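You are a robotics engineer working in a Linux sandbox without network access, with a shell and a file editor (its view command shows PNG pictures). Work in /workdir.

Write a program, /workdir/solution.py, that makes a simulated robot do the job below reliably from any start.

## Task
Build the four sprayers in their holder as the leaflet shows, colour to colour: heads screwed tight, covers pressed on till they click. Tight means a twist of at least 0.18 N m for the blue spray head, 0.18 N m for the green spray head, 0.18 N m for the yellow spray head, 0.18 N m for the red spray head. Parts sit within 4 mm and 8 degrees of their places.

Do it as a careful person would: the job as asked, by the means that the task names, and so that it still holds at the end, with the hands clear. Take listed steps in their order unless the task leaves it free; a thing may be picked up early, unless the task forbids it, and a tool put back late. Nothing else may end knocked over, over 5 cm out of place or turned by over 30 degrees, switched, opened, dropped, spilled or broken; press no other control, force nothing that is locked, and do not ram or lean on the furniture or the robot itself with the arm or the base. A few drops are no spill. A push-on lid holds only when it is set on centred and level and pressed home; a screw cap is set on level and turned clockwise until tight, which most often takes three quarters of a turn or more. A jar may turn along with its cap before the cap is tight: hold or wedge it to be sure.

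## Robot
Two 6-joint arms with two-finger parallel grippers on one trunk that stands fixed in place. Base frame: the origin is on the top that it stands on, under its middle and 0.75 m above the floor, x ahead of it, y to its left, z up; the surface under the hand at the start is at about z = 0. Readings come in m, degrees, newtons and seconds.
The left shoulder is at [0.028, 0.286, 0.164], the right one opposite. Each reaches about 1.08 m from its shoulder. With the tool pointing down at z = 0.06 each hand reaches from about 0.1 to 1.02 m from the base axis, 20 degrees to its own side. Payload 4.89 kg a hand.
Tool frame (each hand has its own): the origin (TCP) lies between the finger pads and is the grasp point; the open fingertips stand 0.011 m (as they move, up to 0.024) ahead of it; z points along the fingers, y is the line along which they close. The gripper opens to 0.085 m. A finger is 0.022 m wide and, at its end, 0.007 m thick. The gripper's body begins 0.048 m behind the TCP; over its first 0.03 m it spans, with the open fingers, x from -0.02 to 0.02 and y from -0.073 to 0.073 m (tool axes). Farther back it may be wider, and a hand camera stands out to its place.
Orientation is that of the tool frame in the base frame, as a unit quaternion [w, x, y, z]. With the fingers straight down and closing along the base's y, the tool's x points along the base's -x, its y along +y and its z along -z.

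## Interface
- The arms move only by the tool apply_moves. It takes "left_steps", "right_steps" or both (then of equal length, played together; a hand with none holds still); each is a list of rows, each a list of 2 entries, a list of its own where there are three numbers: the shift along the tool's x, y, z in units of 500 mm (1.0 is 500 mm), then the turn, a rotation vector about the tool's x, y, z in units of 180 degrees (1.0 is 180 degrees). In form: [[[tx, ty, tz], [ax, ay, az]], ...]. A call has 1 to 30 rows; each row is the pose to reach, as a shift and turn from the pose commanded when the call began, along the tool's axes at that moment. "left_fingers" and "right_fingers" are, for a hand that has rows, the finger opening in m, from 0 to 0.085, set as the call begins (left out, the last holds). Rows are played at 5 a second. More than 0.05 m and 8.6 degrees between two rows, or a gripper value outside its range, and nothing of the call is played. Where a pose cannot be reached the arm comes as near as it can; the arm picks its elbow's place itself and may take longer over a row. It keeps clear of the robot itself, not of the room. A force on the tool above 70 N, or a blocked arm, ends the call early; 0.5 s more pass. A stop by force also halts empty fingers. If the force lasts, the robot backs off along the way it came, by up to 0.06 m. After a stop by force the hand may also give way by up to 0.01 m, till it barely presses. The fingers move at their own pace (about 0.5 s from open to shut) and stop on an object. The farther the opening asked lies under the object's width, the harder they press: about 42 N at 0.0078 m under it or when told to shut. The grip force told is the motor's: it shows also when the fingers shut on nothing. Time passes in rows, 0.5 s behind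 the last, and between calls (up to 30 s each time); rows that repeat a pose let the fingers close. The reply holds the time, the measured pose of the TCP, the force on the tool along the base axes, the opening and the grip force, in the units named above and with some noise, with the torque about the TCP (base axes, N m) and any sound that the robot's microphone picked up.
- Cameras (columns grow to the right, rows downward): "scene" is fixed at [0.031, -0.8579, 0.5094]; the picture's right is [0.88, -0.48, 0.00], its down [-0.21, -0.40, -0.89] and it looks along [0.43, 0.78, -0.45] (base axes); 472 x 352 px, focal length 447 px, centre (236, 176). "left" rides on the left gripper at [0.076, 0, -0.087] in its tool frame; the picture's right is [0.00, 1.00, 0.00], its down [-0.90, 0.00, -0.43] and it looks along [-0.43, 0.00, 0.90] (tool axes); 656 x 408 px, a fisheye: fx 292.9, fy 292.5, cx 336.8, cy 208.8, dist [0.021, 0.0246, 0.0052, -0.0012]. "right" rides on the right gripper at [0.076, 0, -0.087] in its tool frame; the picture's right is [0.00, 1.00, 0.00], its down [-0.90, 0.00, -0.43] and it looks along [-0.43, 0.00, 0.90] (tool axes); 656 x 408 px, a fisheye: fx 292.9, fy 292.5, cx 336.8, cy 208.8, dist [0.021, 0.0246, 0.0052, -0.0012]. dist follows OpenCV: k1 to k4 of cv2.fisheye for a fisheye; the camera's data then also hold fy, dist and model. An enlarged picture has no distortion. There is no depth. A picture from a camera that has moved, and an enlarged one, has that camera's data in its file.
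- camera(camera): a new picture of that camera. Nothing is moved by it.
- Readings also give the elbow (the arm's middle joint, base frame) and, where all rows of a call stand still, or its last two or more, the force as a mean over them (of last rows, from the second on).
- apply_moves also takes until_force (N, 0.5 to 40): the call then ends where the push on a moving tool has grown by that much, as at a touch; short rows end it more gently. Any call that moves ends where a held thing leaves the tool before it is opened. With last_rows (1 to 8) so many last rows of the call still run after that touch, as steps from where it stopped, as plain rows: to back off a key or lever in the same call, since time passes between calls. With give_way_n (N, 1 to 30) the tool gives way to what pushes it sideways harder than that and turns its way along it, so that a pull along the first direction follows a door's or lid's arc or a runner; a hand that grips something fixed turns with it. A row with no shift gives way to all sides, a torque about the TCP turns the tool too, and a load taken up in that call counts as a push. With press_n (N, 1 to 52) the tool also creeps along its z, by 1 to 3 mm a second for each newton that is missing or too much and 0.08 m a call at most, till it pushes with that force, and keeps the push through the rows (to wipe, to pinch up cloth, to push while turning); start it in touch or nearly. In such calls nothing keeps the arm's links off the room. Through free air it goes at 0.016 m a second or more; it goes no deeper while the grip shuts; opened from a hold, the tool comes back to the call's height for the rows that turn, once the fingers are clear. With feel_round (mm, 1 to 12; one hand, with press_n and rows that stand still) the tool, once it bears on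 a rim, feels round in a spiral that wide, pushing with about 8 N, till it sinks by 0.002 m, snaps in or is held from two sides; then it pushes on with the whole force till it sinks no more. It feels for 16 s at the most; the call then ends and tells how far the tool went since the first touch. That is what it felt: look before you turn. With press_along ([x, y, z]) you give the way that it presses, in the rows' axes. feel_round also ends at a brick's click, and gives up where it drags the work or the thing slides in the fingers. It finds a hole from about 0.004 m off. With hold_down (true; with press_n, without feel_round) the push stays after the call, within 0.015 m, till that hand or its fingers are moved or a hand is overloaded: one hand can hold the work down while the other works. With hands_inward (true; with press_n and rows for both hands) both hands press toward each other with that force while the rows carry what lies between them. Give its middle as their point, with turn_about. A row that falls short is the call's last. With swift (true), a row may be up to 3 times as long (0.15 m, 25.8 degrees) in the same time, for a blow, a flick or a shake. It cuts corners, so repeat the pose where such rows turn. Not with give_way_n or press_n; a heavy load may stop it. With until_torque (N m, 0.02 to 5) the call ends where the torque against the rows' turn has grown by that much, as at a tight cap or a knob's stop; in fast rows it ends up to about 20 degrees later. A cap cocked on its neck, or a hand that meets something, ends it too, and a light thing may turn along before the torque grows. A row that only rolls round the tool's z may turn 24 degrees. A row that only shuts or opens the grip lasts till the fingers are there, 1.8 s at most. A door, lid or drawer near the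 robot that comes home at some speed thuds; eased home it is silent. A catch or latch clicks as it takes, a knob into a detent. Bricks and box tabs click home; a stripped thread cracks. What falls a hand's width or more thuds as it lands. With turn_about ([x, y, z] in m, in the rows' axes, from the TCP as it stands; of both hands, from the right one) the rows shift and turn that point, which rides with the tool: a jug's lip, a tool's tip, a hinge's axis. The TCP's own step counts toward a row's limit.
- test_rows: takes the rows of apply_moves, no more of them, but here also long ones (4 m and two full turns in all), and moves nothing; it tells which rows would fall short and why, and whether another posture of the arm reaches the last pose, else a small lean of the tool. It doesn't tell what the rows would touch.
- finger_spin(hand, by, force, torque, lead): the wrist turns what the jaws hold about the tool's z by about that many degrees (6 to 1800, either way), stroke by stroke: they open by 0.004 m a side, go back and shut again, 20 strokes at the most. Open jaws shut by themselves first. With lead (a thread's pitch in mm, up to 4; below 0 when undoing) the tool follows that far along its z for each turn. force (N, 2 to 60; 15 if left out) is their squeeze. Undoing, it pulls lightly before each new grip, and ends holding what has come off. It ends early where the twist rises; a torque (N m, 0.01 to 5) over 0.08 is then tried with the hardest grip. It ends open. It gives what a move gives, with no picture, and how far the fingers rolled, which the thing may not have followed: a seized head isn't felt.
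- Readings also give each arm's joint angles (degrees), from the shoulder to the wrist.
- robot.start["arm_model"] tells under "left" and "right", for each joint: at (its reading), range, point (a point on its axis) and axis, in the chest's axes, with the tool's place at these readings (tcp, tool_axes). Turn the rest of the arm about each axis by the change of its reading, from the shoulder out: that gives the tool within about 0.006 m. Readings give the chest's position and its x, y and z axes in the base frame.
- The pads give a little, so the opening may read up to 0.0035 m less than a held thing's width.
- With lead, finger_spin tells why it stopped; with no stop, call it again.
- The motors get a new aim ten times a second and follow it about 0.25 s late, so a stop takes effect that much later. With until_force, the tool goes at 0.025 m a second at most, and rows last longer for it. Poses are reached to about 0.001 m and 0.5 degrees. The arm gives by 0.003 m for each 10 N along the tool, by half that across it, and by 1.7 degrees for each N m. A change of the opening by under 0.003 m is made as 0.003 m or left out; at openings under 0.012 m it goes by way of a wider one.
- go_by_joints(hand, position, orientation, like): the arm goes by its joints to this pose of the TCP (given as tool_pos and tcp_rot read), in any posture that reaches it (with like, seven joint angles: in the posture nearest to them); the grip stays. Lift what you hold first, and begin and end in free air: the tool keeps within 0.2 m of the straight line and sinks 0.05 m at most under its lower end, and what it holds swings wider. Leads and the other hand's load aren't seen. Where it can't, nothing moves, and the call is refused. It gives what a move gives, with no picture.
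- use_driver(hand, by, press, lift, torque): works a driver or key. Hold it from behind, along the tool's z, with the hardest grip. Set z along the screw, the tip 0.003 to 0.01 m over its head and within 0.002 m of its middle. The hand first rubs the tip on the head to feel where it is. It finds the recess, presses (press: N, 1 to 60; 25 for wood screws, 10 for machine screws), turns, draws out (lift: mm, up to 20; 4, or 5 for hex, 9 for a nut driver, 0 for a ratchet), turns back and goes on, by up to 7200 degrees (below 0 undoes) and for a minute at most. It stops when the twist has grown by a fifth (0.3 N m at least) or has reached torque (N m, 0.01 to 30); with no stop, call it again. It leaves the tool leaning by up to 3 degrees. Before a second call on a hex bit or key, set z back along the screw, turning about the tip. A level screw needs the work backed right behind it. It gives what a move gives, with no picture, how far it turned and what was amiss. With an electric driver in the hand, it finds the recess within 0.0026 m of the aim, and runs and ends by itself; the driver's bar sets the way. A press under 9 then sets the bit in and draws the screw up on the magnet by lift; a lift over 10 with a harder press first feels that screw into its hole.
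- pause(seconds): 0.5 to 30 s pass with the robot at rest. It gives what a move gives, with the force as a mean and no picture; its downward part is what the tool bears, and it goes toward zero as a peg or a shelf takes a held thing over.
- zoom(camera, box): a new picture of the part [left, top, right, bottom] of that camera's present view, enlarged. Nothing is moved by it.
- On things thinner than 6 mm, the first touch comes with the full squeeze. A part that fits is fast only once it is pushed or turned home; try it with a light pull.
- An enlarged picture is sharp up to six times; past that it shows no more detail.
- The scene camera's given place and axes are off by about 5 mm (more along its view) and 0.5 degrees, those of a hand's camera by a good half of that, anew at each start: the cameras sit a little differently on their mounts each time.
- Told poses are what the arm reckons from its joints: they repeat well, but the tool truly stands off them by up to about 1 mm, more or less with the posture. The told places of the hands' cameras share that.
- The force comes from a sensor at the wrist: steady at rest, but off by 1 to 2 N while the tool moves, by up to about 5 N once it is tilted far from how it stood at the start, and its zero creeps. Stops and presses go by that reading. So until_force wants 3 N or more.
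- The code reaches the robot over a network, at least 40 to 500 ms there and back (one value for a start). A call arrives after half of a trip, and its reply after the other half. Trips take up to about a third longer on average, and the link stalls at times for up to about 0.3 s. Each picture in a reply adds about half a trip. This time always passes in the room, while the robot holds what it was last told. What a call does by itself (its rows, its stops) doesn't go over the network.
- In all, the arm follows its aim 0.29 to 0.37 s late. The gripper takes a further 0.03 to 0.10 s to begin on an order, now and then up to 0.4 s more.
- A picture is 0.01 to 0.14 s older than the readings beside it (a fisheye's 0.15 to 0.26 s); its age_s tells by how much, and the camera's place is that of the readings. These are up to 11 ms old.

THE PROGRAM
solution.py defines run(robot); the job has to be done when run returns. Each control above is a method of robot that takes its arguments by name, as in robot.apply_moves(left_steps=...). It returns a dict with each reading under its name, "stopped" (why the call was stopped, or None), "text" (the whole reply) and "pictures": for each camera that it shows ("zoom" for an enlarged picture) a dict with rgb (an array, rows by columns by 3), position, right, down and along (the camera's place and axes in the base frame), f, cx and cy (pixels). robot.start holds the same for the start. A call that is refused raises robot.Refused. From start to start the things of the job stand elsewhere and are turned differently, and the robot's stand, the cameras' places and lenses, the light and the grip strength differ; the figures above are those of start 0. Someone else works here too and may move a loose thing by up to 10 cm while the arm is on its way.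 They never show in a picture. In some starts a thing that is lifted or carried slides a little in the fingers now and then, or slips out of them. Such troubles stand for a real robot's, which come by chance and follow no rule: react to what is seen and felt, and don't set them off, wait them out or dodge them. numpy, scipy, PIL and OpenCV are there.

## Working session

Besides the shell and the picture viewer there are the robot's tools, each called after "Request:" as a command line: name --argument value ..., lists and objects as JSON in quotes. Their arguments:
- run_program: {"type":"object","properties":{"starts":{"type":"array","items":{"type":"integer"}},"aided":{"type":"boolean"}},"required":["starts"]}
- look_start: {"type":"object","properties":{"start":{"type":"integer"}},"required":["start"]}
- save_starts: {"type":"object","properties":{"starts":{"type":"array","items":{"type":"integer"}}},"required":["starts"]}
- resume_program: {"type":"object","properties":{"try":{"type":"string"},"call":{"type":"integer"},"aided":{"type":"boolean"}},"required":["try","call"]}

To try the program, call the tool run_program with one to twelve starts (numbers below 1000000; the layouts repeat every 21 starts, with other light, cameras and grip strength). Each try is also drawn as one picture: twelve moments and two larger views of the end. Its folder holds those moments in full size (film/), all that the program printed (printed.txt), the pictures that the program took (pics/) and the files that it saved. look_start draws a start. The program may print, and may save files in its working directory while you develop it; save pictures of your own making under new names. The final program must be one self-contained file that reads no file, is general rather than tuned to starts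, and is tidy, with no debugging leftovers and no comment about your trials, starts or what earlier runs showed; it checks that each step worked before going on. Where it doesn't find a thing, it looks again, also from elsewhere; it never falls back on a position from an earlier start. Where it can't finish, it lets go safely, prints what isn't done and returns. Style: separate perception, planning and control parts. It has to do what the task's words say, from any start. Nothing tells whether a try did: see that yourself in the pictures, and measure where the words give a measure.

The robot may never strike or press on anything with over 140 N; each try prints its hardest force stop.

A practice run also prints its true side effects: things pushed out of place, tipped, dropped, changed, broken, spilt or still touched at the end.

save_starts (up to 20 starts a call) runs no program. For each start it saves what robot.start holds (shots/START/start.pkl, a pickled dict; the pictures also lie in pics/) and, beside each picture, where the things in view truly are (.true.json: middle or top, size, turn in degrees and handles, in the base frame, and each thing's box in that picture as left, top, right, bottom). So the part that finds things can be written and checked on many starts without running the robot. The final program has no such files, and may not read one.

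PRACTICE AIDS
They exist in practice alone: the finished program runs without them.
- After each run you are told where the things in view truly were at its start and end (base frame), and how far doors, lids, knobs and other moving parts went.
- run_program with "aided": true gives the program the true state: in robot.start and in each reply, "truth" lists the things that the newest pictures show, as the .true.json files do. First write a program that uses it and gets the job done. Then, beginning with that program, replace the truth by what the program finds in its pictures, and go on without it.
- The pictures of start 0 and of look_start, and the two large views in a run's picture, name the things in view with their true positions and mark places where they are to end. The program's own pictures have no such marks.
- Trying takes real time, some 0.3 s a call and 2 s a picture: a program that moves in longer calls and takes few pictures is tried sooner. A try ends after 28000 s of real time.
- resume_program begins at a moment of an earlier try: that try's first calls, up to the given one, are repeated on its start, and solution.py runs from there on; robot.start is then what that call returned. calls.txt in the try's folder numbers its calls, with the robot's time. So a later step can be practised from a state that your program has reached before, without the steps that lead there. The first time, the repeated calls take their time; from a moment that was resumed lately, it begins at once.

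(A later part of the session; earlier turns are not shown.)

```bash
cd /workdir && cat src/i_cell.py
```

```text
class Cell:
    """Both arms at their table: moves them clear of everything, and keeps the world up to date."""

    # Where the right hand looks from for a view of the whole table: x, y, heading and lean.
    SURVEY = ((0.44, -0.08, 90, 0), (0.45, -0.32, 0, 0), (0.38, -0.24, -90, -8), (0.36, -0.27, -155, -12))
    TURNED_AWAY = -40   # an arm that is turned farther out than this swings its shoulder over the table to come back

    def __init__(self, robot):
        self.link = Link(robot)
        self.arms = [Arm(self.link, side) for side in ("right", "left")]
        self.linkages = [arm.linkage for arm in self.arms]
        feet = [Box(shift(*linkage.column[0, :2], 0.02), np.array([0.078, 0.078, 0.02]), 0.078) for linkage in self.linkages]
        self.world = World(feet + boxes_round([(*robot.start["pictures"]["scene"]["position"], 0.12)]))
        left = self.arms[1].spheres
        self.world.wall = max(self.world.wall, (left[:, 1] + left[:, 3]).max())
        self.unseen = [block((0.2, 2), (-0.33, 0.33), (0, 0.16))]

    def arm_of(self, linkage):
        return self.arms[self.linkages.index(linkage)]

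    def other(self, arm):
        return self.arms[arm is self.arms[0]]

    def space(self, arm, without=(), alone=False):
        """Where an arm can be; alone, as if the other one were out of its way."""
        other = self.other(arm)
        boxes = boxes_round(other.linkage.column, COLUMN_PAD) + boxes_round([] if alone else other.spheres, ARM_PAD)
        return Space(arm.linkage, scenery(self.world, (arm.load, *without)) + self.unseen + boxes)

    def make_room(self, arm, poses):
        """Takes the other arm out of the way of an arm that is to go to some poses. The arm backs off for that if it has to."""
        other = self.other(arm)

        def clear():
            return self.retire(other, elbow_room(other.linkage, arm.linkage, [arm.joints, *arm.linkage.solve(poses)]))

        if clear() < -0.23:
            self.retire(arm, lambda joints: -abs(joints[0]) / 100)
            clear()

    def retire(self, arm, merit):
        """Takes an arm to the resting posture with the most merit, unless it is well enough where it is. Returns its merit."""
        now = merit(arm.joints)
        if now < 0.07:
            space = self.space(arm)
            rests = np.concatenate([space.rests(arm.hand, roll) for roll in {0, np.clip(arm.joints[5], -90, 90)}])
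            merits = np.array([merit(rest) for rest in rests])
            for k in np.argsort(np.abs(rests - arm.joints).max(1) / 1500 - merits)[:10]:
                if merits[k] > now + 0.01 and (route := space.route(arm.joints, rests[k], arm.hand)):
                    arm.move(tool_path(arm.linkage, route))
                    return merits[k]
        return now

    def travel(self, arm, pose, fingers=None, then=()):
        """Takes the tool to a pose through free air; then lists poses that it will go to afterwards."""
        joints = arm.linkage.solve(pose)
        if not np.isfinite(joints[0]):
            raise Trouble(f"the {arm.side} arm cannot reach that far")
        self.make_room(arm, [pose, *then])
        hand = arm.hand if fingers is None else hand_with(fingers)
        space = self.space(arm)
        route = space.gaps(joints[None], hand)[0] > -2 * MM and space.route(arm.joints, joints, hand, low=bool(arm.load))
        if not route:
            raise Trouble(f"the {arm.side} arm finds no free way")
        arm.move(tool_path(arm.linkage, route), fingers)

    def visit(self, arm, pose):
        """Takes the empty hand to a place to look from, if it can get there. True if it did."""
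        if self.space(arm, alone=True).along(pose[None], arm.hand) < 0.01:
            return False
        try:
            self.travel(arm, pose)
        except Trouble:
            return False
        return True

    def rise(self, arm, height, without=()):
        """Draws the hand straight up until all of it and its load is above a height, or as far as there is room."""
        needed = height - underside(arm.aim, arm.hand)
        if needed > 2 * MM:
            with suppress(Shortfall):
                arm.line(self.space(arm, without).reach(arm.aim, needed * Z, hand_with(arm.opening)))

    def look(self, arm, points, field=40):
        picture = self.link.call("zoom", camera=arm.side, box=arm.zoom_box(points, field))["pictures"]["zoom"]
        return View(picture, arm.lens, np.concatenate([[*each.linkage.column, *each.spheres] for each in self.arms]))

    def sweep(self, arm, offset=np.eye(4)):
        """Views of an arm's half of the table."""
        sign, views = arm.linkage.mirror[1], []
        for x, y, yaw, lean in self.SURVEY:
            pose = pointing_down(x, y * sign, 0.42, yaw * sign) @ turn(Y, lean) @ offset
            if self.visit(arm, pose):
                views += [self.look(arm, carry(arm.pose, (0.02, side, 0.45)), 58) for side in (-0.27, 0.27)]
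        return views

    def look_across(self, arm):
        """Views of what stands where the other arm's shoulder swings."""
        sign = arm.linkage.mirror[1]
        poses = [pointing_down(x, y * sign, 0.42, 120 * sign) for x, y in ((0.3, 0.05), (0.4, 0.12), (0.45, 0))]
        return [self.look(arm, (0.2, 0.33 * sign, 0.06), 66) for pose in poses if self.visit(arm, pose)]

    def learn_camera(self, arm):
        """Looks round with one hand and learns its camera from the holder. Returns the views and the holder's pose in them."""
        world, views = self.world, self.sweep(arm)
        if not views:
            raise Trouble(f"the {arm.side} hand cannot get over the table")
        arm.lens.table = table_colour(views)
        for offset in shift(), shift(0.04, 0.04, 0.05), shift(-0.04, -0.04, -0.04):
            if world.holder.pose is None:
                views += self.sweep(arm, offset) if offset[:3, 3].any() else []
                world.holder.pose = spot_holder(views)
        if world.holder.pose is None:
            raise Trouble("the holder is nowhere to be seen")
        calibrate(arm.lens, views, world.holder.pose)
        world.find_wall(views)
        middle = carry(world.holder.pose, (-0.05, 0, 0.23))
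        for yaw in -90, 90:
            if self.visit(arm, pointing_down(*middle, yaw * arm.linkage.mirror[1]) @ shift(-0.04)):
                views.append(self.look(arm, carry(world.holder.pose, (-0.05, -0.03, 0.04)), 66))
        pose, borne_out = calibrate(arm.lens, views, world.holder.pose)
        if borne_out < 0.4:
            raise Trouble("the holder does not look as it should")
        return views, pose

    def survey(self):
        """Finds the holder, learns the cameras from it, and finds everything else."""
        world = self.world
        for arm in self.arms:
            arm.line(shift(z=max(0.45 - arm.pose[2, 3], 0)) @ arm.pose)
        first, second = sorted(self.arms, key=lambda arm: arm.joints[0] < self.TURNED_AWAY)
        seen, world.holder.pose = self.learn_camera(first)
        if second.joints[0] < self.TURNED_AWAY:
            seen += self.look_across(first)
            world.take_stock(seen)
            self.unseen = []
        views, pose = self.learn_camera(second)
        world.holder.pose = between(world.holder.pose, pose, 0.5)
        world.take_stock(seen + views)
        self.unseen = []
        self.search_table([thing for thing in world.missing if thing.last_pose is None])

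    def search(self, part):
        """Looks for a part that has gone missing: round where it last was, then over the whole table."""
        world, point, views, eyes = self.world, part.centre * [1, 1, 0] + (0.1 if part.kind is TUBE else 0.04) * Z, [], []
        for _ in range(7):
            linkage, pose = plan_vantage(world, self.linkages, point, eyes)
            if linkage is None or len(views) == 4:
                break
            eyes.append((pose @ Arm.CAMERA)[:3, 3])
            if self.visit(self.arm_of(linkage), pose):
                views.append(self.look(self.arm_of(linkage), point, 62))
            if len(views) > 1:
                world.find_on_seat(part, views)
                world.review(views, point, 0.2)
                world.detect(views, [part, *world.missing])
                world.find_on_post(part, views)
            if part.pose is not None:
                return
        self.search_table([part], views)
        part.last_pose = None

    def search_table(self, things, views=()):
        """Looks over the whole table, from more than one place, until some things are found."""
        world, views = self.world, list(views)
        for offset, arm in itertools.product((shift(0.03, -0.05, 0.04), shift(-0.05, 0.05, -0.03)), self.arms):
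            if any(thing.pose is None for thing in things):
                views += self.sweep(arm, offset)
                world.review(views, world.holder.centre, 2)
                world.detect(views, [*things, *world.missing])
```

```bash
cd /workdir && cat src/g1_planning.py
```

```text
# ======================================================================
# Planning
# ======================================================================

# An obstacle: a box about the origin of its pose, with rounded upright edges, grown by pad.
Box = namedtuple("Box", "pose half corner pad", defaults=(0.0, 0.0))

LIFT = 0.065        # how far a part is lifted from where it lies
FAR = 0.04          # gaps wider than this are not told apart
TRAVEL_GAP = 0.025  # kept from everything on the way from place to place
LOW_GAP = 0.02      # the same for a part that is carried low, so that it would not fall far
LINK_GAP = 0.012    # kept between the arm's links and everything
SELF_GAP = 0.028    # the robot keeps its own parts this far apart, whatever it is told
COLUMN_GAP = 0.043  # and a hand this far from the column of its own arm
ARM_PAD = 0.022     # the other arm is taken to be this much thicker, for the same reason
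COLUMN_PAD = 0.037  # and so is the column that it stands on


def block(x, y, z, pad=0.0, frame=np.eye(4)):
    low, high = np.array([x, y, z], float).T
    return Box(frame @ shift(*(low + high) / 2), (high - low) / 2, 0.0, pad)


def boxes_of(shape, pose):
    return [Box(pose @ shift(*solid.centre), solid.half, solid.corner) for solid in shape.solids]


def boxes_round(spheres, pad=0.0):
    return [Box(shift(*sphere[:3]), np.zeros(3), 0.0, sphere[3] + pad) for sphere in spheres]


MAST = [Box(shift(z=0.05), np.array([0.053, 0.053, 0.05]), 0.053, 0.002),
        block((-0.12, 0.088), (-0.03, 0.03), (0.07, 0.105), 0.004),
        block((-0.02, 0.02), (-0.02, 0.02), (0, 0.9), 0.015, shift(z=0.1) @ turn(Y, -14)),
        block((-0.3, -0.05), (-0.08, 0.08), (0.8, 1.0))]


def room(world):
    """The furniture, and the space that is left alone because it is not looked into."""
    boxes = [*MAST, *world.fixtures, block((-2, 2), (world.wall, 2), (-1, 2)), block((-2, -0.3), (-2, 2), (-1, 2)),
             block((-2, 2), (-2, -0.72), (-1, 0.38))]
    foot = world.leaflet.pose
    if foot is None:
        return boxes + [block((0.45, 2), (-2, 2), (-1, 0.27))]
    across = (-0.212, 0.212)
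    return boxes + [block((0, 0.1), across, (0, 0.312), 0.004, foot @ LEAFLET_LEAN),
                    block((0, 0.2), across, (0, 0.004), 0.002, foot),
                    block((0.2, 2), (-2, 2), (-1, 0.28), 0.0, foot)]


def scenery(world, without=()):
    """Everything that an arm has to keep clear of, but for the other arm and the given things."""
    unsure = [block((-0.03, 0.03), (-0.03, 0.03), (0, 2.1 * part.kind.shape.radius), frame=shift(*part.centre[:2]))
              for part in world.missing if part.last_pose is not None]
    return room(world) + unsure + [box for thing in world.known if thing.kind is not LEAFLET and thing not in without
                                   for box in boxes_of(thing.kind.shape, thing.pose)]


class Obstacles:
    def __init__(self, boxes):
        poses, self.half, self.corner, self.pad = map(np.array, zip(*boxes))
        self.axes, self.centres = poses[:, :3, :3], poses[:, :3, 3]
        self.extent = np.einsum("bij,bj->bi", np.abs(self.axes), self.half) + self.pad[:, None] + FAR

    def gap(self, spheres):
        """The least distance from each set of spheres (sets x spheres x 4) to any box, at most FAR."""
        centres, radii = spheres[..., :3], spheres[..., 3:]
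        low, high = (centres - radii).min(1)[:, None], (centres + radii).max(1)[:, None]
        sets, box = np.nonzero(np.all((low < self.centres + self.extent) & (high > self.centres - self.extent), -1))
        beyond = np.abs((centres[sets] - self.centres[box, None]) @ self.axes[box]) - self.half[box, None]
        corner = self.corner[box, None]
        level = self._outside(beyond[..., 0] + corner, beyond[..., 1] + corner) - corner
        distance = (self._outside(level, beyond[..., 2]) - radii[sets, :, 0]).min(1) - self.pad[box]
        gaps = np.full(len(spheres), FAR)
        np.minimum.at(gaps, sets, distance)
        return gaps

    @staticmethod
    def _outside(a, b):
        return np.hypot(np.maximum(a, 0), np.maximum(b, 0)) + np.minimum(np.maximum(a, b), 0)


def sphere_gap(a, b):
    """The least distance between two sets of spheres, for each of their leading rows."""
    squares = (a[..., :3] ** 2).sum(-1)[..., None] + (b[..., :3] ** 2).sum(-1)[..., None, :]
    distance = np.sqrt(np.maximum(squares - 2 * a[..., :3] @ np.swapaxes(b[..., :3], -1, -2), 0))
    return (distance - a[..., 3, None] - b[..., None, :, 3]).min((-1, -2))


@lru_cache(maxsize=None)
def skin(kind):
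    """Small spheres that cover a part."""
    points = np.concatenate([np.linspace(*solid.hull.edges[:2], 12).reshape(-1, 3) for solid in kind.shape.solids])
    points = points[np.unique(np.round(points / 0.014), axis=0, return_index=True)[1]]
    return np.c_[points, np.full(len(points), 3 * MM)]


def hand_with(opening, kind=None, held=None):
    """The hand as spheres, with a part that it holds at the given pose in the tool frame."""
    hand = hand_spheres(round(opening, 3))
    return hand if kind is None else np.concatenate([hand, carry_spheres(held, skin(kind))])


def underside(poses, hand):
    """The height of the lowest point of a hand at each of some tool poses."""
    spheres = carry_spheres(poses, hand)
    return (spheres[..., 2] - spheres[..., 3]).min(-1)


class Space:
    """Where one arm can be and go among some obstacles."""

    def __init__(self, linkage, boxes):
        self.linkage, self.obstacles = linkage, Obstacles(boxes)

    def gaps(self, joints, hand, table_pad=0.0):
        """The hand's distance from the nearest thing for each row of joint angles; below zero if a link is too near."""
        upper, fore, wrist = self.linkage.spheres(joints)
        hand = carry_spheres(self.linkage.pose(joints), hand)
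        links = np.min([wrist[..., 2].min(1) - 0.06, *(self.obstacles.gap(part) for part in (upper, fore, wrist))], axis=0)
        own = np.minimum(sphere_gap(wrist, upper), sphere_gap(hand, np.concatenate([upper, fore], 1)))
        column = sphere_gap(np.concatenate([wrist, hand], 1), self.linkage.column)
        links = np.min([links - LINK_GAP, own - SELF_GAP, column - COLUMN_GAP], axis=0)
        gaps = np.minimum(self.obstacles.gap(hand), (hand[..., 2] - hand[..., 3]).min(1) - table_pad)
        return np.where(links < 0, np.minimum(links, gaps), gaps)

    def along(self, poses, hand, table_pad=0.0):
        """The least gap along a run of tool poses; minus infinity if the arm cannot follow it."""
        joints = self.linkage.solve(poses)
        if not np.all(np.abs(np.diff(joints, axis=0, prepend=joints[:1])) < 40):
            return -np.inf
        return self.gaps(joints, hand, table_pad).min()

    def rests(self, hand, roll=0.0):
        """The postures in which the arm can wait out of the other one's way."""
        rests = np.array([[pan, lift, bend, lift + bend, 90, roll] for pan in range(-90, 151, 15)
                          for lift, bend in ((0, 85), (-20, 85), (-30, 115), (-5, 50), (-25, 70), (10, 25))], float)
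        return rests[self.gaps(rests, hand) > TRAVEL_GAP]

    def reach(self, pose, way, hand, gap=4 * MM):
        """How much of a straight way (base axes) the hand can go from a pose, as the pose where it then is."""
        poses = np.array([shift(*way * share) @ pose for share in np.linspace(0, 1, int(np.linalg.norm(way) / 0.015) + 2)])
        joints = self.linkage.solve(poses)
        free = np.logical_and.accumulate(np.all(np.abs(np.diff(joints, axis=0, prepend=joints[:1])) < 15, axis=1))
        gaps = self.gaps(joints[free], hand)
        return poses[max(np.logical_and.accumulate(gaps >= min(gap, gaps[:1].sum() - MM)).sum() - 1, 0)]

    def route(self, start, goal, hand, low=False):
        """Joint angles to pass through in straight lines from start to goal, or None. A low route keeps near the table."""
        ends = np.array([start, goal])
        return (low and self._search(ends, hand, LOW_GAP, True) or self._search(ends, hand, TRAVEL_GAP)
                or self._search(ends, hand, TRAVEL_GAP / 2) or self._overhead(ends, hand))

    def _overhead(self, ends, hand):
        """A way between two postures in tight places: straight up from the one and straight down to the other."""
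        up, down = ([end, *self.linkage.solve(straight(pose, self.reach(pose, 0.18 * Z, hand, 2 * MM), 0.05))]
                    for end, pose in zip(ends, self.linkage.pose(ends)))
        middle = self._search(np.array([up[-1], down[-1]]), hand, TRAVEL_GAP / 2)
        return middle and [*up, *middle[1:-1], *down[::-1]]

    def _search(self, ends, hand, gap, low=False):
        """The cheapest way between two postures that keeps a gap from everything, but for near its ends."""
        points, allowed = self.linkage.pose(ends)[:, :3, 3], self.gaps(ends, hand) - 2 * MM

        def free(joints):
            away = np.linalg.norm(self.linkage.pose(joints)[:, None, :3, 3] - points, axis=2)
            return self.gaps(joints, hand) >= np.minimum((allowed + 0.2 * np.maximum(away - 0.02, 0)).min(1), gap)

        def passable(a, b):
            joints = np.linspace(a, b, int(np.abs(a - b).max() / 1.5) + 2)
            return free(joints[2::6]).all() and free(joints).all()

        if not low and passable(*ends):
            return list(ends)
        nodes = np.concatenate([self._waypoints(ends), self._low_waypoints(ends, hand)]) if low else self._waypoints(ends)
        nodes = nodes[np.all((nodes > self.linkage.LOW) & (nodes < self.linkage.HIGH), axis=1)]
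        nodes = np.concatenate([ends, nodes[free(nodes)]])
        height = np.clip(underside(self.linkage.pose(nodes), hand) - 0.04, 0, 0.2) * low
        cost = np.linalg.norm((nodes[:, None] - nodes) * [1, 1.5, 1, 0.4, 0.4, 0.2], axis=2) * (1 + 25 * (height + height[:, None])) + 15
        known = set()
        for _ in range(600):
            previous = dijkstra(cost, indices=1, return_predecessors=True)[1]
            if previous[0] < 0:
                break
            path = [0]
            while path[-1] != 1:
                path.append(previous[path[-1]])
            for a, b in zip(path, path[1:]):
                if (a, b) not in known and not passable(nodes[a], nodes[b]):
                    cost[a, b] = cost[b, a] = 0
                    break
                known.add((a, b))
            else:
                return list(nodes[path])
        return None

    def _waypoints(self, ends):
        """Postures worth passing through: above and round both ends, and with the fingers down over the table."""
        ways = [rise * Z for rise in (0.05, 0.12, 0.22)] + [0.07 * Z + 0.09 * side for side in (X, -X, Y, -Y)]
        near = self.linkage.solve([shift(*way) @ pose for pose in self.linkage.pose(ends) for way in ways])
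        raised = [end - [0, lift, 0, lift * level, 0, 0] for end in ends for lift in (8, 20) for level in (0, 1)]
        over = self.linkage.solve([pointing_down(x, y, z) for x in (0.2, 0.33, 0.46) for y in np.linspace(-0.45, 0.45, 7)
                                   for z in (0.3, 0.45)])
        over[:, 5] = ends[:, 5].mean()
        return np.concatenate([near, raised, over])

    def _low_waypoints(self, ends, hand):
        """Postures just over the table round both ends and between them, and round the goal at its own height."""
        poses = self.linkage.pose(ends)
        start, goal = poses[:, :3, 3] * [1, 1, 0]
        sides = np.array([turn(Z, angle)[:3, 0] for angle in range(0, 360, 45)])
        porches = np.concatenate([goal + radius * sides for radius in (0.08, 0.15)])
        spots = np.concatenate([porches, *(point + 0.1 * sides for point in (start, (start + goal) / 2))])
        nodes = [shift(*spot - goal) @ poses[1] for spot in porches]
        for pose, place, bottom in zip(poses, (start, goal), underside(poses, hand)):
            nodes += [shift(*spot - place + (height - bottom) * Z) @ pose for spot in spots for height in (0.042, 0.085)]
        return self.linkage.solve(nodes)


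class Workspace(Space):
    """Where one arm can work while the other one waits out of its way."""

    def __init__(self, world, linkages, linkage, without=()):
        self.world, self.other = world, linkages[linkage is linkages[0]]
        super().__init__(linkage, scenery(world, without) + boxes_round(self.other.column, COLUMN_PAD))

    @cached_property
    def _berths(self):
        return self.other.bulk(Space(self.other, scenery(self.world)).rests(hand_with(0.085)))

    def crowding(self, pose):
        """A cost that grows as the tool at a pose and just above it leaves the other arm less room to wait in."""
        working = self.linkage.bulk(self.linkage.solve([pose, shift(z=LIFT) @ pose])).reshape(-1, 4)
        gap = sphere_gap(self._berths, working).max(initial=0)
        return 25 * max(0.1 - gap, 0) if gap > ARM_PAD + LINK_GAP + 3 * MM else np.inf

    def effort(self, poses, wariness=5.0):
        """What it costs to work with the tool at each of some poses, and more where that has given trouble."""
        here, above = (self.linkage.strain(self.linkage.solve(shift(z=rise) @ poses)) for rise in (0, 0.11))
        costs = slant_of(poses) / 25 + here + np.fmin(above, 2)
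        for linkage, pose in self.world.shunned:
            if linkage is self.linkage:
                near = np.linalg.norm((poses - pose)[..., :3, 3], axis=-1) < 0.02
                costs[near & (np.linalg.norm((poses - pose)[..., :3, :3], axis=(-1, -2)) < 0.6)] += wariness
        return costs


def elbow_room(waiting, working, postures):
    """Rates a waiting arm's postures by the room that they leave another arm on its way, above all at its next two stops."""
    stops = np.array([joints for joints in postures if np.isfinite(joints[0])])
    way = np.concatenate([np.linspace(a, b, int(np.abs(a - b).max() / 12) + 2) for a, b in zip(stops, stops[1:])])
    swept, needed = (working.bulk(joints).reshape(-1, 4) for joints in (way, stops[1:3]))

    def merit(joints):
        spheres = waiting.bulk(joints)
        return min(sphere_gap(spheres, swept), 0.16) + 10 * min(sphere_gap(spheres, needed) - 0.06, 0)

    return merit


def slant_of(poses):
    """How far tool poses lean from straight down."""
    return np.degrees(np.arccos(np.clip(-poses[..., 2, 2], -1, 1)))


def tool_path(linkage, corners):
    """Tool poses, each within one row of the last, along straight lines through joint space."""
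    poses = []
    for a, b in zip(corners, corners[1:]):
        fine = linkage.pose(np.linspace(a, b, 41))
        steps = np.array([separation(p, q) for p, q in zip(fine, fine[1:])]) / [0.04, 7.5]
        rows = np.r_[0, np.cumsum(np.maximum(steps.max(1), np.abs(a - b).max() / 40 / 10) + 1e-6)]
        shares = np.interp(np.linspace(0, rows[-1], int(rows[-1]) + 2)[1:], rows, np.linspace(0, 1, 41))
        poses += [*linkage.pose(a + shares[:, None] * (b - a)), fine[-1]]
    return poses
```

```bash
cd /workdir && cat src/g2_transfer.py
```

```text
Grip = namedtuple("Grip", "tool width cost short")   # tool: the TCP's pose in the part's axes
Pick = namedtuple("Pick", "cost opening")
Transfer = namedtuple("Transfer", "cost linkage part grip opening goal release")
Drag = namedtuple("Drag", "linkage part tool way")   # tool: the TCP's pose from the part's middle

LEAST_GAP = 1.2 * MM
EASY = 6     # a transfer that costs less is not worth going round


@lru_cache(maxsize=None)
def grips(kind, fitting):
    """All the ways in which the hand fits round a part. Leaning fingers may take a flat part with their lower corners."""
    found = []
    for pinch in kind.pinches + (() if fitting else kind.spares):
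        width, along = pinch.width * MM, X if pinch.axis[2] else -Z
        square = shift(*np.multiply(pinch.point, MM))
        square[:3, :3] = np.c_[np.cross(pinch.axis, along), pinch.axis, along]
        spins, tilts = range(0, 360, 180 if kind.period else 15), range(-pinch.tilt, pinch.tilt + 1, 10)
        for spin, tilt, (rank, depth) in itertools.product(spins, tilts, enumerate(pinch.depths)):
            tool = square @ turn(Z, spin) @ turn(Y, tilt) @ shift(z=depth * MM - fingertip(width))
            lean = -tool[2, 0] * tool[2, 2]
            aside = np.sign(lean) * np.interp(abs(lean), (0.32, 0.49), (4, 8.5)) * MM
            grip = Grip(tool, width, pinch.cost + 0.7 * rank + abs(tilt) / 18 * fitting, pinch.short * MM * fitting)
            if kind is not TUBE or depth > 0 or abs(lean) > 0.3:
                found.append(grip)
            if kind in (RING, COVER) and abs(lean) > 0.3 and depth >= 0:
                found.append(grip._replace(tool=tool @ shift(aside), cost=grip.cost + 1))
    part = Obstacles(boxes_of(kind.shape, np.eye(4)))
    return [grip for grip in found if part.gap(carry_spheres(grip.tool, hand_with(grip.width + 3 * MM))[None])[0] > -0.3 * MM]


def tightness(gap):
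    return np.inf if gap < LEAST_GAP else 4 * max(1 - gap / 0.01, 0) ** 1.5


def run_of(pose, way):
    return np.array([shift(*way * share) @ pose for share in (0, 0.1, 0.25, 0.45, 0.7, 1)])


def way_out(part, pose):
    """The way from a grip at a pose up to where the fingertips are clear of the part."""
    across = pose[:3, 1]
    up = unit(Z - across * across[2])
    spheres = carry_spheres(pose, hand_with(0.0))
    depth = (carry(part.pose, part.kind.shape.corners) @ up).max() - (spheres[:, :3] @ up - spheres[:, 3]).min()
    return up * (depth + 0.012)


def clearing_height(world, part):
    """How high a part's underside has to be lifted to be well clear of what it stands in or lies among."""
    tops = [carry(thing.pose, solid.hull.corners)[:, 2].max() for thing in world.known if thing is not part
            for solid, box in zip(thing.kind.shape.solids, boxes_of(thing.kind.shape, thing.pose))
            if thing.kind is not LEAFLET and Obstacles([box]).gap(carry_spheres(part.pose, skin(part.kind))[None])[0] < 0.01]
    return max([0.015, part.corners[:, 2].min(), *tops]) + TRAVEL_GAP


def passage(kind, grip, pose, way):
    """How far the fingers have to be open to get past the rest of a part, on a way from their grip at a pose."""
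    part = Obstacles(boxes_of(kind.shape, pose @ inverse(grip.tool)))
    run = np.array([shift(*unit(way) * length) @ pose for length in np.linspace(0, 0.09, 11)])
    return next((width for width in np.arange(grip.width, 0.08, 6 * MM)
                 if part.gap(carry_spheres(run, hand_with(width + 3 * MM))).min() > -0.3 * MM), None)


def widest_opening(space, kind, grip, pose, way):
    """The best opening with which the empty hand comes to a grip or leaves it."""
    best, width = Pick(np.inf, 0.085), passage(kind, grip, pose, way)
    for cost, extra in ((0, 0.02), (0.7, 0.013), (2, 0.007)) if width else ():
        opening = min(width + extra, 0.085)
        if cost < best.cost and underside(pose, hand_with(opening)) > LEAST_GAP:
            best = min(best, Pick(cost + tightness(space.along(run_of(pose, way), hand_with(opening), -FAR)), opening))
    return best


def pick_cost(space, part, grip):
    """What it costs to take a part with a grip, and with which opening."""
    pose, hand = part.pose @ grip.tool, hand_with(grip.width)
    if underside(pose, hand) < LEAST_GAP:
        return Pick(np.inf, 0.085)
    coming = widest_opening(space, part.kind, grip, pose, way_out(part, pose))
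    if np.isinf(coming.cost):
        return coming
    leaving = 0.3 * tightness(space.along(run_of(pose, LIFT * Z), hand, -FAR))
    return Pick(coming.cost + leaving + space.crowding(pose), coming.opening)


def place_cost(space, kind, grip, pose, rise):
    """What it costs to set a part down with the tool at a pose, and how wide the fingers then open."""
    hand = hand_with(grip.width)
    if underside(pose, hand) < LEAST_GAP:
        return Pick(np.inf, 0.085)
    coming = 0.3 * tightness(space.along(run_of(pose, rise * Z), hand, -FAR))
    if np.isinf(coming):
        return Pick(np.inf, 0.085)
    leaving = widest_opening(space, kind, grip, pose, LIFT * Z)
    return Pick(coming + leaving.cost + space.crowding(pose), leaving.opening)


def winding_room(linkage, joints):
    """How far the wrist can still roll clockwise, as seen from above."""
    return linkage.HIGH[5] - 4 - joints[..., 5] * linkage.mirror[1]


def blockers(world, part, seat):
    """The loose parts that lie in a part's way onto a seat."""
    way = carry_spheres(run_of(seat, part.kind.rise * Z), skin(part.kind))
    return {other for other in world.loose if other is not part and np.linalg.norm((other.centre - seat[:3, 3])[:2]) < 0.12
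            and Obstacles(boxes_of(other.kind.shape, other.pose)).gap(way).min() < 0}


def plan_transfer(world, linkages, part, goals, fitting, without=(), useful=lambda goal: True, limit=np.inf):
    """The cheapest way to bring a part to one of some goals that is useful, with one grip, or None."""
    kind, goals, best = part.kind, np.array(goals), None
    worthwhile = lru_cache(maxsize=None)(lambda index: useful(goals[index]))
    usable = [grip for grip in grips(kind, fitting)
              if slant_of(part.pose @ grip.tool) < 62 and abs((part.pose @ grip.tool)[2, 1]) < 0.6]
    if not usable or not len(goals) or (fitting and blockers(world, part, goals[0]).difference(without)):
        return None
    tools, shorts = np.array([grip.tool for grip in usable]), np.array([shift(z=grip.short) for grip in usable])
    for linkage in linkages:
        space = Workspace(world, linkages, linkage, (part, *without))
        starts, ends = part.pose @ tools, shorts[:, None] @ goals @ tools[:, None]
        first, last = linkage.solve(starts)[:, None], linkage.solve(ends)
        costs = (np.array([grip.cost for grip in usable]) + space.effort(starts, np.inf))[:, None] + space.effort(ends)
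        costs += np.abs(first[..., 5] - last[..., 5]) / 250
        costs[slant_of(ends) > (kind.slant if fitting else 60) + 2] = np.nan
        if fitting and kind is HEAD:
            costs += np.where(winding_room(linkage, last) < 60, 4, 0)
        picks, places = {}, {}
        for k, goal in zip(*np.unravel_index(np.argsort(costs, None), costs.shape)):
            if not costs[k, goal] < limit:
                break
            if k not in picks:
                picks[k] = pick_cost(space, part, usable[k])
            if costs[k, goal] + picks[k].cost >= limit:
                continue
            key = (ends[k, goal].round(3) + 0.0).tobytes(), usable[k].width
            if key not in places:
                places[key] = place_cost(space, kind, usable[k], ends[k, goal], kind.rise - usable[k].short if fitting else LIFT)
            total = costs[k, goal] + picks[k].cost + places[key].cost
            if total < limit and worthwhile(goal):
                limit, best = total, Transfer(total, linkage, part, usable[k], picks[k].opening, goals[goal], places[key].opening)
    return best


def probes(kind, tool, rings):
    """Offsets from a seat at which to try a part, likeliest first: it is less sure along the fingers' flats than across."""
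    grid = [(i + j / 2, j * np.sqrt(0.75)) for i, j in itertools.product(range(-2 * rings, 2 * rings + 1), repeat=2)]
    grid = sorted(grid, key=lambda point: np.hypot(point[0], 1.4 * point[1]))[:3 * rings * (rings + 1) + 1]
    across = unit(tool[:3, 1] * [1, 1, 0])
    return kind.play * np.array(grid) @ [np.cross(across, Z), across]


def way_in(kind, seat, offset, end):
    """A part's poses on its way down to a height over its seat, close together where it may touch."""
    heights = [kind.entry + 0.01]
    while heights[-1] > end:
        near = min(abs(heights[-1] - level) for level in (kind.entry, kind.bears)) < 6 * MM
        heights.append(heights[-1] - (1.5 if near else 4.5) * MM)
    # A tube that hangs askew is guided by the neck once its tip is in, so the hand comes back to the middle.
    shares = np.minimum(np.divide(heights, kind.entry - 0.02), 1) if kind is TUBE else np.ones(len(heights))
    return [shift(*offset * share + height * Z) @ seat for height, share in zip(heights, shares)]


def plan_release(world, linkages, linkage, part, grip):
    """The way to lay a part that is in the hand on a free spot, or None."""
    space = Workspace(world, linkages, linkage, (part,))
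    for goals in layouts(part.kind, free_spots(world, part)):
        ends = np.array(goals).reshape(-1, 4, 4) @ grip.tool
        costs = space.effort(ends)
        for k in np.argsort(costs)[:np.isfinite(costs).sum()]:
            place = place_cost(space, part.kind, grip, ends[k], LIFT)
            if place.cost < 3:
                return Transfer(place.cost, linkage, part, grip, place.opening, goals[k], place.opening)
    return None


def twins(kind, pose):
    """The poses in which a kind looks as it does at the given one."""
    return [pose @ turn(Z, angle) for angle in np.arange(0, 360, kind.period or 15)]


def free_spots(world, part, count=8):
    """Places on the table, best first, that leave room round a part for the hand."""
    grid = np.stack(np.meshgrid(np.arange(0.14, 0.62, 0.02), np.arange(-0.5, 0.5, 0.02)), -1).reshape(-1, 2)
    reach = part.kind.shape.radius if part.kind is not BOTTLE else 0.04
    columns = balls(np.c_[grid, 0.01 + 0 * grid[:, 0]], np.c_[grid, 0.13 + 0 * grid[:, 0]], 4, reach + 0.015)
    gaps = Obstacles(scenery(world, (part,))).gap(columns)
    scores = np.where(gaps > 0, gaps - 0.06 * np.linalg.norm(grid - [0.3, 0], axis=1), -np.inf)
    spots = []
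    while len(spots) < count and np.isfinite(scores.max()):
        spots.append(grid[scores.argmax()])
        scores[np.linalg.norm(grid - spots[-1], axis=1) < 0.1] = -np.inf
    return spots


def layouts(kind, spots):
    """For each way in which a kind can be laid down, the handiest first, its poses on some spots."""
    return [[shift(*spot) @ resting(kind.shape, down, yaw) for spot in spots for yaw in range(0, 360, 30)]
            for down in kind.rests[kind is TUBE:]]


def plan_detour(world, linkages, part, seats, limit=np.inf, without=()):
    """The way to lay a part on a free spot from which it can be fitted for less than a limit, or be turned further; or None."""
    if blockers(world, part, seats[0]).difference(without):
        return None
    rests = layouts(part.kind, free_spots(world, part))[:1 if part.pose[2, 2] > 0.99 else None]

    def leads_on(rank, pose):
        trial, gone = Thing(part.kind, part.colour, pose), (part, *without)
        return (plan_transfer(world, linkages, trial, seats, True, gone, limit=limit) or np.isinf(limit)
                and any(plan_transfer(world, linkages, trial, goals, False, gone, limit=2 * EASY) for goals in rests[:rank]))

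    return next(filter(None, (plan_transfer(world, linkages, part, goals, False, without, partial(leads_on, rank))
                              for rank, goals in enumerate(rests))), None)


def plan_clearing(world, linkages, part, seats):
    """The way to move aside a loose part that keeps the hand from a part or that from its seat, or None."""
    def distance(other):
        return np.linalg.norm(other.centre - part.centre)

    near = {other for other in world.loose if other is not part and distance(other) < 0.16}
    near = sorted(near | blockers(world, part, seats[0]), key=distance)
    for gone in [[other] for other in near] + [near] * (len(near) > 1):
        if plan_transfer(world, linkages, part, seats, True, gone) or plan_detour(world, linkages, part, seats, without=gone):
            for other in gone:
                spots = [spot for spot in free_spots(world, other, 12) if np.linalg.norm(spot - part.centre[:2]) > 0.18]
                for goals in layouts(other.kind, spots):
                    if transfer := plan_transfer(world, linkages, other, goals, False):
                        return transfer
    return None


def touches(part):
    """Tool poses, from a part's middle, at which the shut fingertips lie on its top."""
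    corners = part.corners - part.centre
    height = corners[:, 2].max()
    points = np.r_[[height * Z], corners[corners[:, 2] > height - 2 * MM] * [0.65, 0.65, 1]]
    points = points[np.unique(np.round(points[:, :2] / 0.012), axis=0, return_index=True)[1]]
    leans = ([turn(Y, lean) @ shift(11 * MM * np.sign(lean)) for lean in range(-45, 46, 15)]
             + [turn(X, lean) @ shift(0, -7 * MM * np.sign(lean)) for lean in (-40, -20, 20, 40)])
    return np.array([pointing_down(*point, yaw) @ lean @ shift(z=-fingertip(0.0))
                     for point in points for yaw in range(0, 360, 15) for lean in leans])


def plan_drag(world, linkages, part, seats):
    """The way to draw a part, with the shut fingertips on it, to a place where a grip suits it; or None."""
    hand, others, tools = hand_with(0.0), Obstacles(scenery(world, (part,))), touches(part)
    starts, choices = shift(*part.centre) @ tools, []
    for space in (Workspace(world, linkages, linkage, (part,)) for linkage in linkages):
        for k, cost in enumerate(space.effort(starts, np.inf)):
            if np.isfinite(cost) and np.isfinite(cost := cost + tightness(space.along(run_of(starts[k], LIFT * Z), hand, -FAR) - 2 * MM)):
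                choices.append((cost + space.crowding(starts[k]), space, k))
    choices = sorted((choice for choice in choices if np.isfinite(choice[0])), key=lambda choice: choice[0])[:60]
    ways = [length * turn(Z, angle)[:3, 0] for length in (0.05, 0.09) for angle in range(0, 360, 15)]
    gaps = [others.gap(carry_spheres(run_of(shift(z=4 * MM) @ part.pose, way), skin(part.kind))) for way in ways]
    for way, gap in sorted(zip(ways, gaps), key=lambda entry: np.linalg.norm(entry[0]) / 4 - entry[1][-1]):
        if gap.min() > min(gap[0], 2 * MM) - 0.5 * MM:
            trial = Thing(part.kind, part.colour, shift(*way) @ part.pose)
            drag = next((Drag(space.linkage, part, tools[k], way) for _, space, k in choices
                         if space.along(run_of(starts[k], way), hand, -FAR) > 3 * MM), None)
            if drag and (plan_transfer(world, linkages, trial, seats, True, (part,))
                         or plan_detour(world, linkages, trial, seats, without=(part,))):
                return drag
    return None


def plan_next(world, linkages, tasks):
    """The best next transfer for some tasks (part, colour, seats) and, if it fits a part, the colour; or None."""
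    cost, best = np.inf, None
    for part, colour, seats in tasks:
        if transfer := plan_transfer(world, linkages, part, seats, True, limit=cost):
            cost, best = transfer.cost, (transfer, colour)
            if cost < EASY + 4 * (part.pose[2, 2] < 0.5):
                return best
    tasks = {part: seats for part, _, seats in tasks}.items()
    for task in tasks:
        transfer = plan_detour(world, linkages, *task, cost - 3)
        if transfer and transfer.cost < cost - 3:
            return transfer, None
    return best


def plan_vantage(world, linkages, point, eyes):
    """An arm and a tool pose that give a good view of a point against the table, away from some earlier camera places."""
    poses = np.array([pointing_down(*point[:2], 0.34, yaw) @ shift(back, side) for yaw in range(0, 360, 30)
                      for back in (-0.1, 0.03, 0.14) for side in (-0.15, 0, 0.15)])
    cameras = poses[:, :3] @ [0.076, 0, -0.087, 1]
    sights = balls(cameras, point + (point - cameras) * point[2] / (cameras - point)[:, 2:], 14, 0.03)
    costs = np.abs(np.linalg.norm((cameras - point)[:, :2], axis=1) - 0.12) * 10
    for eye in eyes:
        costs[np.linalg.norm(cameras - eye, axis=1) < 0.14] += 10
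    best = np.inf, None, None
    for linkage in linkages:
        joints = linkage.solve(poses)
        valid = np.isfinite(joints[:, 0])
        if valid.any():
            joints, space = joints[valid], Workspace(world, linkages, linkage)
            gaps = [sphere_gap(sights[valid], spheres) for spheres in (*linkage.spheres(joints)[:2], linkage.column, space.other.column)]
            total = (costs[valid] + linkage.strain(joints) + np.abs(joints[:, 5]) / 300 + np.linalg.norm(point - linkage.column[-1, :3])
                     - 100 * np.minimum(np.min(gaps, axis=0), 0))
            total[space.gaps(joints, hand_with(0.085)) < TRAVEL_GAP] = np.inf
            if total.min() < best[0]:
                best = total.min(), linkage, poses[valid][total.argmin()]
    return best[1:]
```

```bash
cd /workdir && sed -n 309,342p runs/056_start101/log.txt | cut -c1-220; cat rw.py
```

```text
-- searched blue bottle calls 6 at [136 115 28] tilt 90  | true [136 114 28] tilt 90
== advance bottle ['blue'] after call 194 cpu 39
-- pick blue bottle [136 115 28] left cost 13.6 slant 30 w 44 open 64 release 64 to [140.0 120.0 0.0]
  #195 t426 l 8 fingers=0.064 [106.5 64.6 178.1] yaw -119.9 F [0.5 -1.9 0.4] Tz 0.03 w 63.9 0 q -41   
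  #196 zoom left
     fit blue bottle 145/146 moved [1.1 0.9 -0.0] [2.1 -1.6 -0.2] ERR [0.9 2.3 0.0] yaw 26.5 tilt 92.6/90
     fit red spray head 68/68 moved [0.3 -0.0 0.0] [0.0 -0.0 0.4] 
  #197 t428 l 4  [147.2 134.6 95.9] yaw -120.2 F [0.1 -2.1 0.7] Tz 0.04 w 63.9 0 q -48   
  #198 zoom left
     fit blue bottle 144/144 moved [-1.4 -2.9 0.0] [-6.4 2.2 0.0] ERR [-0.4 -0.6 0.2] yaw 54.6 tilt 85.9/90
     fit red spray head 64/64 moved [0.1 -0.7 0.0] [0.0 0.0 -0.3] 
  #199 t429 l 1  [145.2 133.3 96.3] yaw -120.2 F [-0.3 -2.0 0.6] Tz 0.01 w 63.9 0 q -52   
  #200 t432 l 13 force=5 [146.1 132.9 38.1] yaw -120.2 F [-0.5 -0.9 0.8] Tz -0.02 w 63.9 0 q -52   
  #201 t434 l 1 fingers=0 [146.0 132.7 38.5] yaw -119.7 F [-0.4 -1.3 1.2] Tz 0.01 w 41.7 33 q -52   
  #202 t435 l 2  [145.7 133.1 85.5] yaw -119.9 F [0.5 -1.5 0.0] Tz 0.01 w 41.7 34 q -52   
  #203 t442 l 30  [237.9 127.0 139.8] yaw -0.1 F [-2.7 0.7 1.7] Tz 0.00 w 41.7 34 q 53   
  #204 t445 l 9  [128.9 120.1 117.2] yaw 0.0 F [-2.4 0.5 1.6] Tz 0.02 w 41.7 34 q 93   
  #205 zoom left
     fit blue bottle 31/31 moved [-0.4 1.5 0.1] [0.0 0.0 0.0] ERR [-0.5 1.7 0.9] yaw 0.0 tilt 0.2/4
     fit blue bottle 42/42 moved [-2.7 0.3 5.7] [-0.5 3.5 0.2] ERR [7.3 0.2 0.4] yaw 0.4 tilt 3.4/4
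     inhand blue bottle [-0.4 1.5 0.1] [0.0 0.0 0.0] close 0.96
  #206 t446 l 4  [128.6 118.8 76.4] yaw -0.0 F [-3.4 0.2 2.1] Tz 0.08 w 41.7 33 q 93   
  #207 t448 l 5 force=3 [128.6 118.4 57.4] yaw 0.0 F [-3.2 0.5 2.0] Tz 0.00 w 41.7 34 q 93   
  #208 t450 l 6 force=3 [129.0 117.9 53.8] yaw 0.1 F [-2.9 0.1 2.8] Tz 0.06 w 41.7 33 q 93 row 4 (left hand): touch  
  #209 t451 l 1 fingers=0.064 [128.0 118.5 53.7] yaw -0.0 F [-2.7 0.5 2.4] Tz 0.03 w 63.9 0 q 93   
  #210 t452 l 3  [128.3 118.7 154.3] yaw -0.1 F [-3.1 0.3 1.8] Tz 0.04 w 63.9 0 q 92   
== advance bottle ['blue'] after call 210 cpu 41
-- pick blue bottle [140 120 73] right cost 0.3 slant 0 w 44 open 64 release 64 to [345.0 94.9 6.2]
  #211 t458 r 17  [400.2 -287.0 621.6] yaw -0.3 F [0.0 -0.7 -0.1] Tz -0.02 w 64.4 0 q 0   
!! TROUBLE the right arm finds no free way
  #212 t465 l 1  [128.5 118.4 154.1] yaw -0.0 F [-3.1 0.0 1.6] Tz 0.07 w 63.9 0 q 92   
== advance bottle ['blue'] after call 212 cpu 49
-- pick blue bottle [140 120 73] right cost 0.3 slant 0 w 44 open 64 release 64 to [345.0 94.9 6.2]
!! TROUBLE the right arm finds no free way
from pl import *
from dbg import why
def at(name,n=10**6):
    R=Run(name);st=R.state(n);S=start(0);L=[Linkage(s,S) for s in('right','left')]
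    w=World([Box(shift(*l.column[0,:2],0.02),np.array([0.078,0.078,0.02]),0.078) for l in L]+boxes_round([(*st['scene'],0.12)]));w.wall=st['wall']
    for t,x in zip((w.holder,w.rack,w.stand,w.leaflet,*w.parts),st['things']): t.pose,t.colour,t.fitted,t.last_pose=x
    return R,w,L
def calls(name,pat):
    import re;out=[];n=0
    for l in open(f'/workdir/runs/{name}/log.txt'):
        m=re.match(r'\s+#(\d+)',l)
        if m: n=int(m[1])
        elif re.search(pat,l): out.append((n,l.strip()))
    return out
def solve(w,L,p,c):
    row=[];t=time.process_time()
    for n in range(6):
        plan=plan_next(w,L,[(p,c,seats_of(w,p.kind,c))])
        if not plan: row.append('NONE');break
        row.append(say(*plan)+' '+str(plan[0].part.kind.name[-4:]));do(w,*plan)
        if plan[1]: break
    return ' | '.join(row)+' (%.0fs)'%(time.process_time()-t)
```

```bash
cd /workdir && cat rv.py | head -70; cat pl.py | head -50; sed -n 1,251p src/c_models.py | grep -n "class Linkage" 
```

```text
from dev import *
KINDS={k.name:k for k in (HOLDER,RACK,STAND,LEAFLET,*STEPS)}
class Run:
    def __init__(s,name):
        s.dir='/workdir/runs/'+name;s.d=pickle.load(open(s.dir+'/debug.pkl','rb'));s.meta={v[0]:v for v in s.d['views']}
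        s.lens={};s.files=dict(zip(s.meta,sorted(glob.glob(s.dir+'/pics/*_zoom.png'),key=lambda p:int(os.path.basename(p).split('_')[0]))))
        for side,(c,t) in zip(('right','left','scene'),s.d['states'][0]['lens']):
            s.lens[side]=Lens();s.lens[side].correction,s.lens[side].table=c,t
    def view(s,n):
        _,side,told,focal,middle,spheres,_,tool=s.meta[n]
        rgb=cv2.imread(s.files[n])[:,:,::-1]
        v=View(dict(rgb=rgb,f=focal[0],fy=focal[1],cx=middle[0],cy=middle[1],position=told[:3,3],right=told[:3,0],down=told[:3,1],along=told[:3,2]),s.lens[side],spheres.astype(float));v.tool=tool;v.n=n
        return v
    def state(s,n): return [x for x in s.d['states'] if x['n']<=n][-1]
    def world(s,n):
        w=World();st=s.state(n);w.wall=st['wall']
        for t,x in zip((w.holder,w.rack,w.stand,w.leaflet,*w.parts),st['things']): t.pose,t.colour,t.fitted,t.last_seen=x[:4]
        return w
from rv import *
from tools import start
from multiprocessing import Pool
RUNS={int(r.split('start')[1])%21:os.path.basename(r) for r in sorted(glob.glob('/workdir/runs/03[39]_*')+glob.glob('/workdir/runs/042_start3[789]'))}
def load(i):
    w=world_of(i)[0] if i in SETS else Run(RUNS[i]).world(Run(RUNS[i]).d['states'][0]['n'])
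    st=start(0);L=[Linkage(s,st) for s in('right','left')]
    w.fixtures=[Box(shift(*l.column[0,:2],0.02),np.array([0.078,0.078,0.02]),0.078) for l in L]
    w.expect_tubes()
    for p in w.missing:
        if p.last_pose is not None: p.pose=p.last_pose
    return w,L
def seats_of(w,kind,c):
    seat=w.seat(kind,c);return twins(kind,seat@turn(Z,809) if kind is HEAD else seat)
def tasks(w,kind): return [(p,c,seats_of(w,kind,c)) for c in COLOURS[::-1] if not w.fitted(kind,c) for p in w.loose if p.kind is kind and (kind is TUBE or p.colour==c)]
def do(w,T,c):
    T.part.pose=T.goal
    if c: T.part.pose=w.seat(T.part.kind,c);T.part.fitted=True;T.part.colour=c
def say(T,c): return f'{"" if c else "DOWN "}{T.part.colour[:1]}:{T.linkage.side[0]} {T.cost:.1f} s{slant_of(T.part.pose@T.grip.tool):.0f}/{slant_of(T.goal@T.grip.tool):.0f} w{T.grip.width*1000:.0f}+{(T.opening-T.grip.width)*1000:.0f}'
def one(i):
    w,L=load(i);out=[f'== {i}']
    for kind in STEPS:
        row=[];t=time.process_time()
        for n in range(12):
            ts=tasks(w,kind)
            if not ts: break
            plan=plan_next(w,L,ts)
            if not plan: row.append('NONE');plan=Transfer(99,L[0],ts[0][0],Grip(np.eye(4),0,0,0),0,ts[0][2][0],0),ts[0][1]
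            if plan[0].cost>3 or not plan[1]: row.append(say(*plan))
            do(w,*plan)
        if row: out.append('  '+kind.name[-5:]+' '+' | '.join(row)+' (%.0fs)'%(time.process_time()-t))
    return '\n'.join(out)
if __name__=='__main__':
    with Pool(2) as p:
        for r in p.imap(one,[int(a) for a in sys.argv[1:]] or sorted({*SETS,*RUNS})): print(r,flush=True)
174:class Linkage:
```

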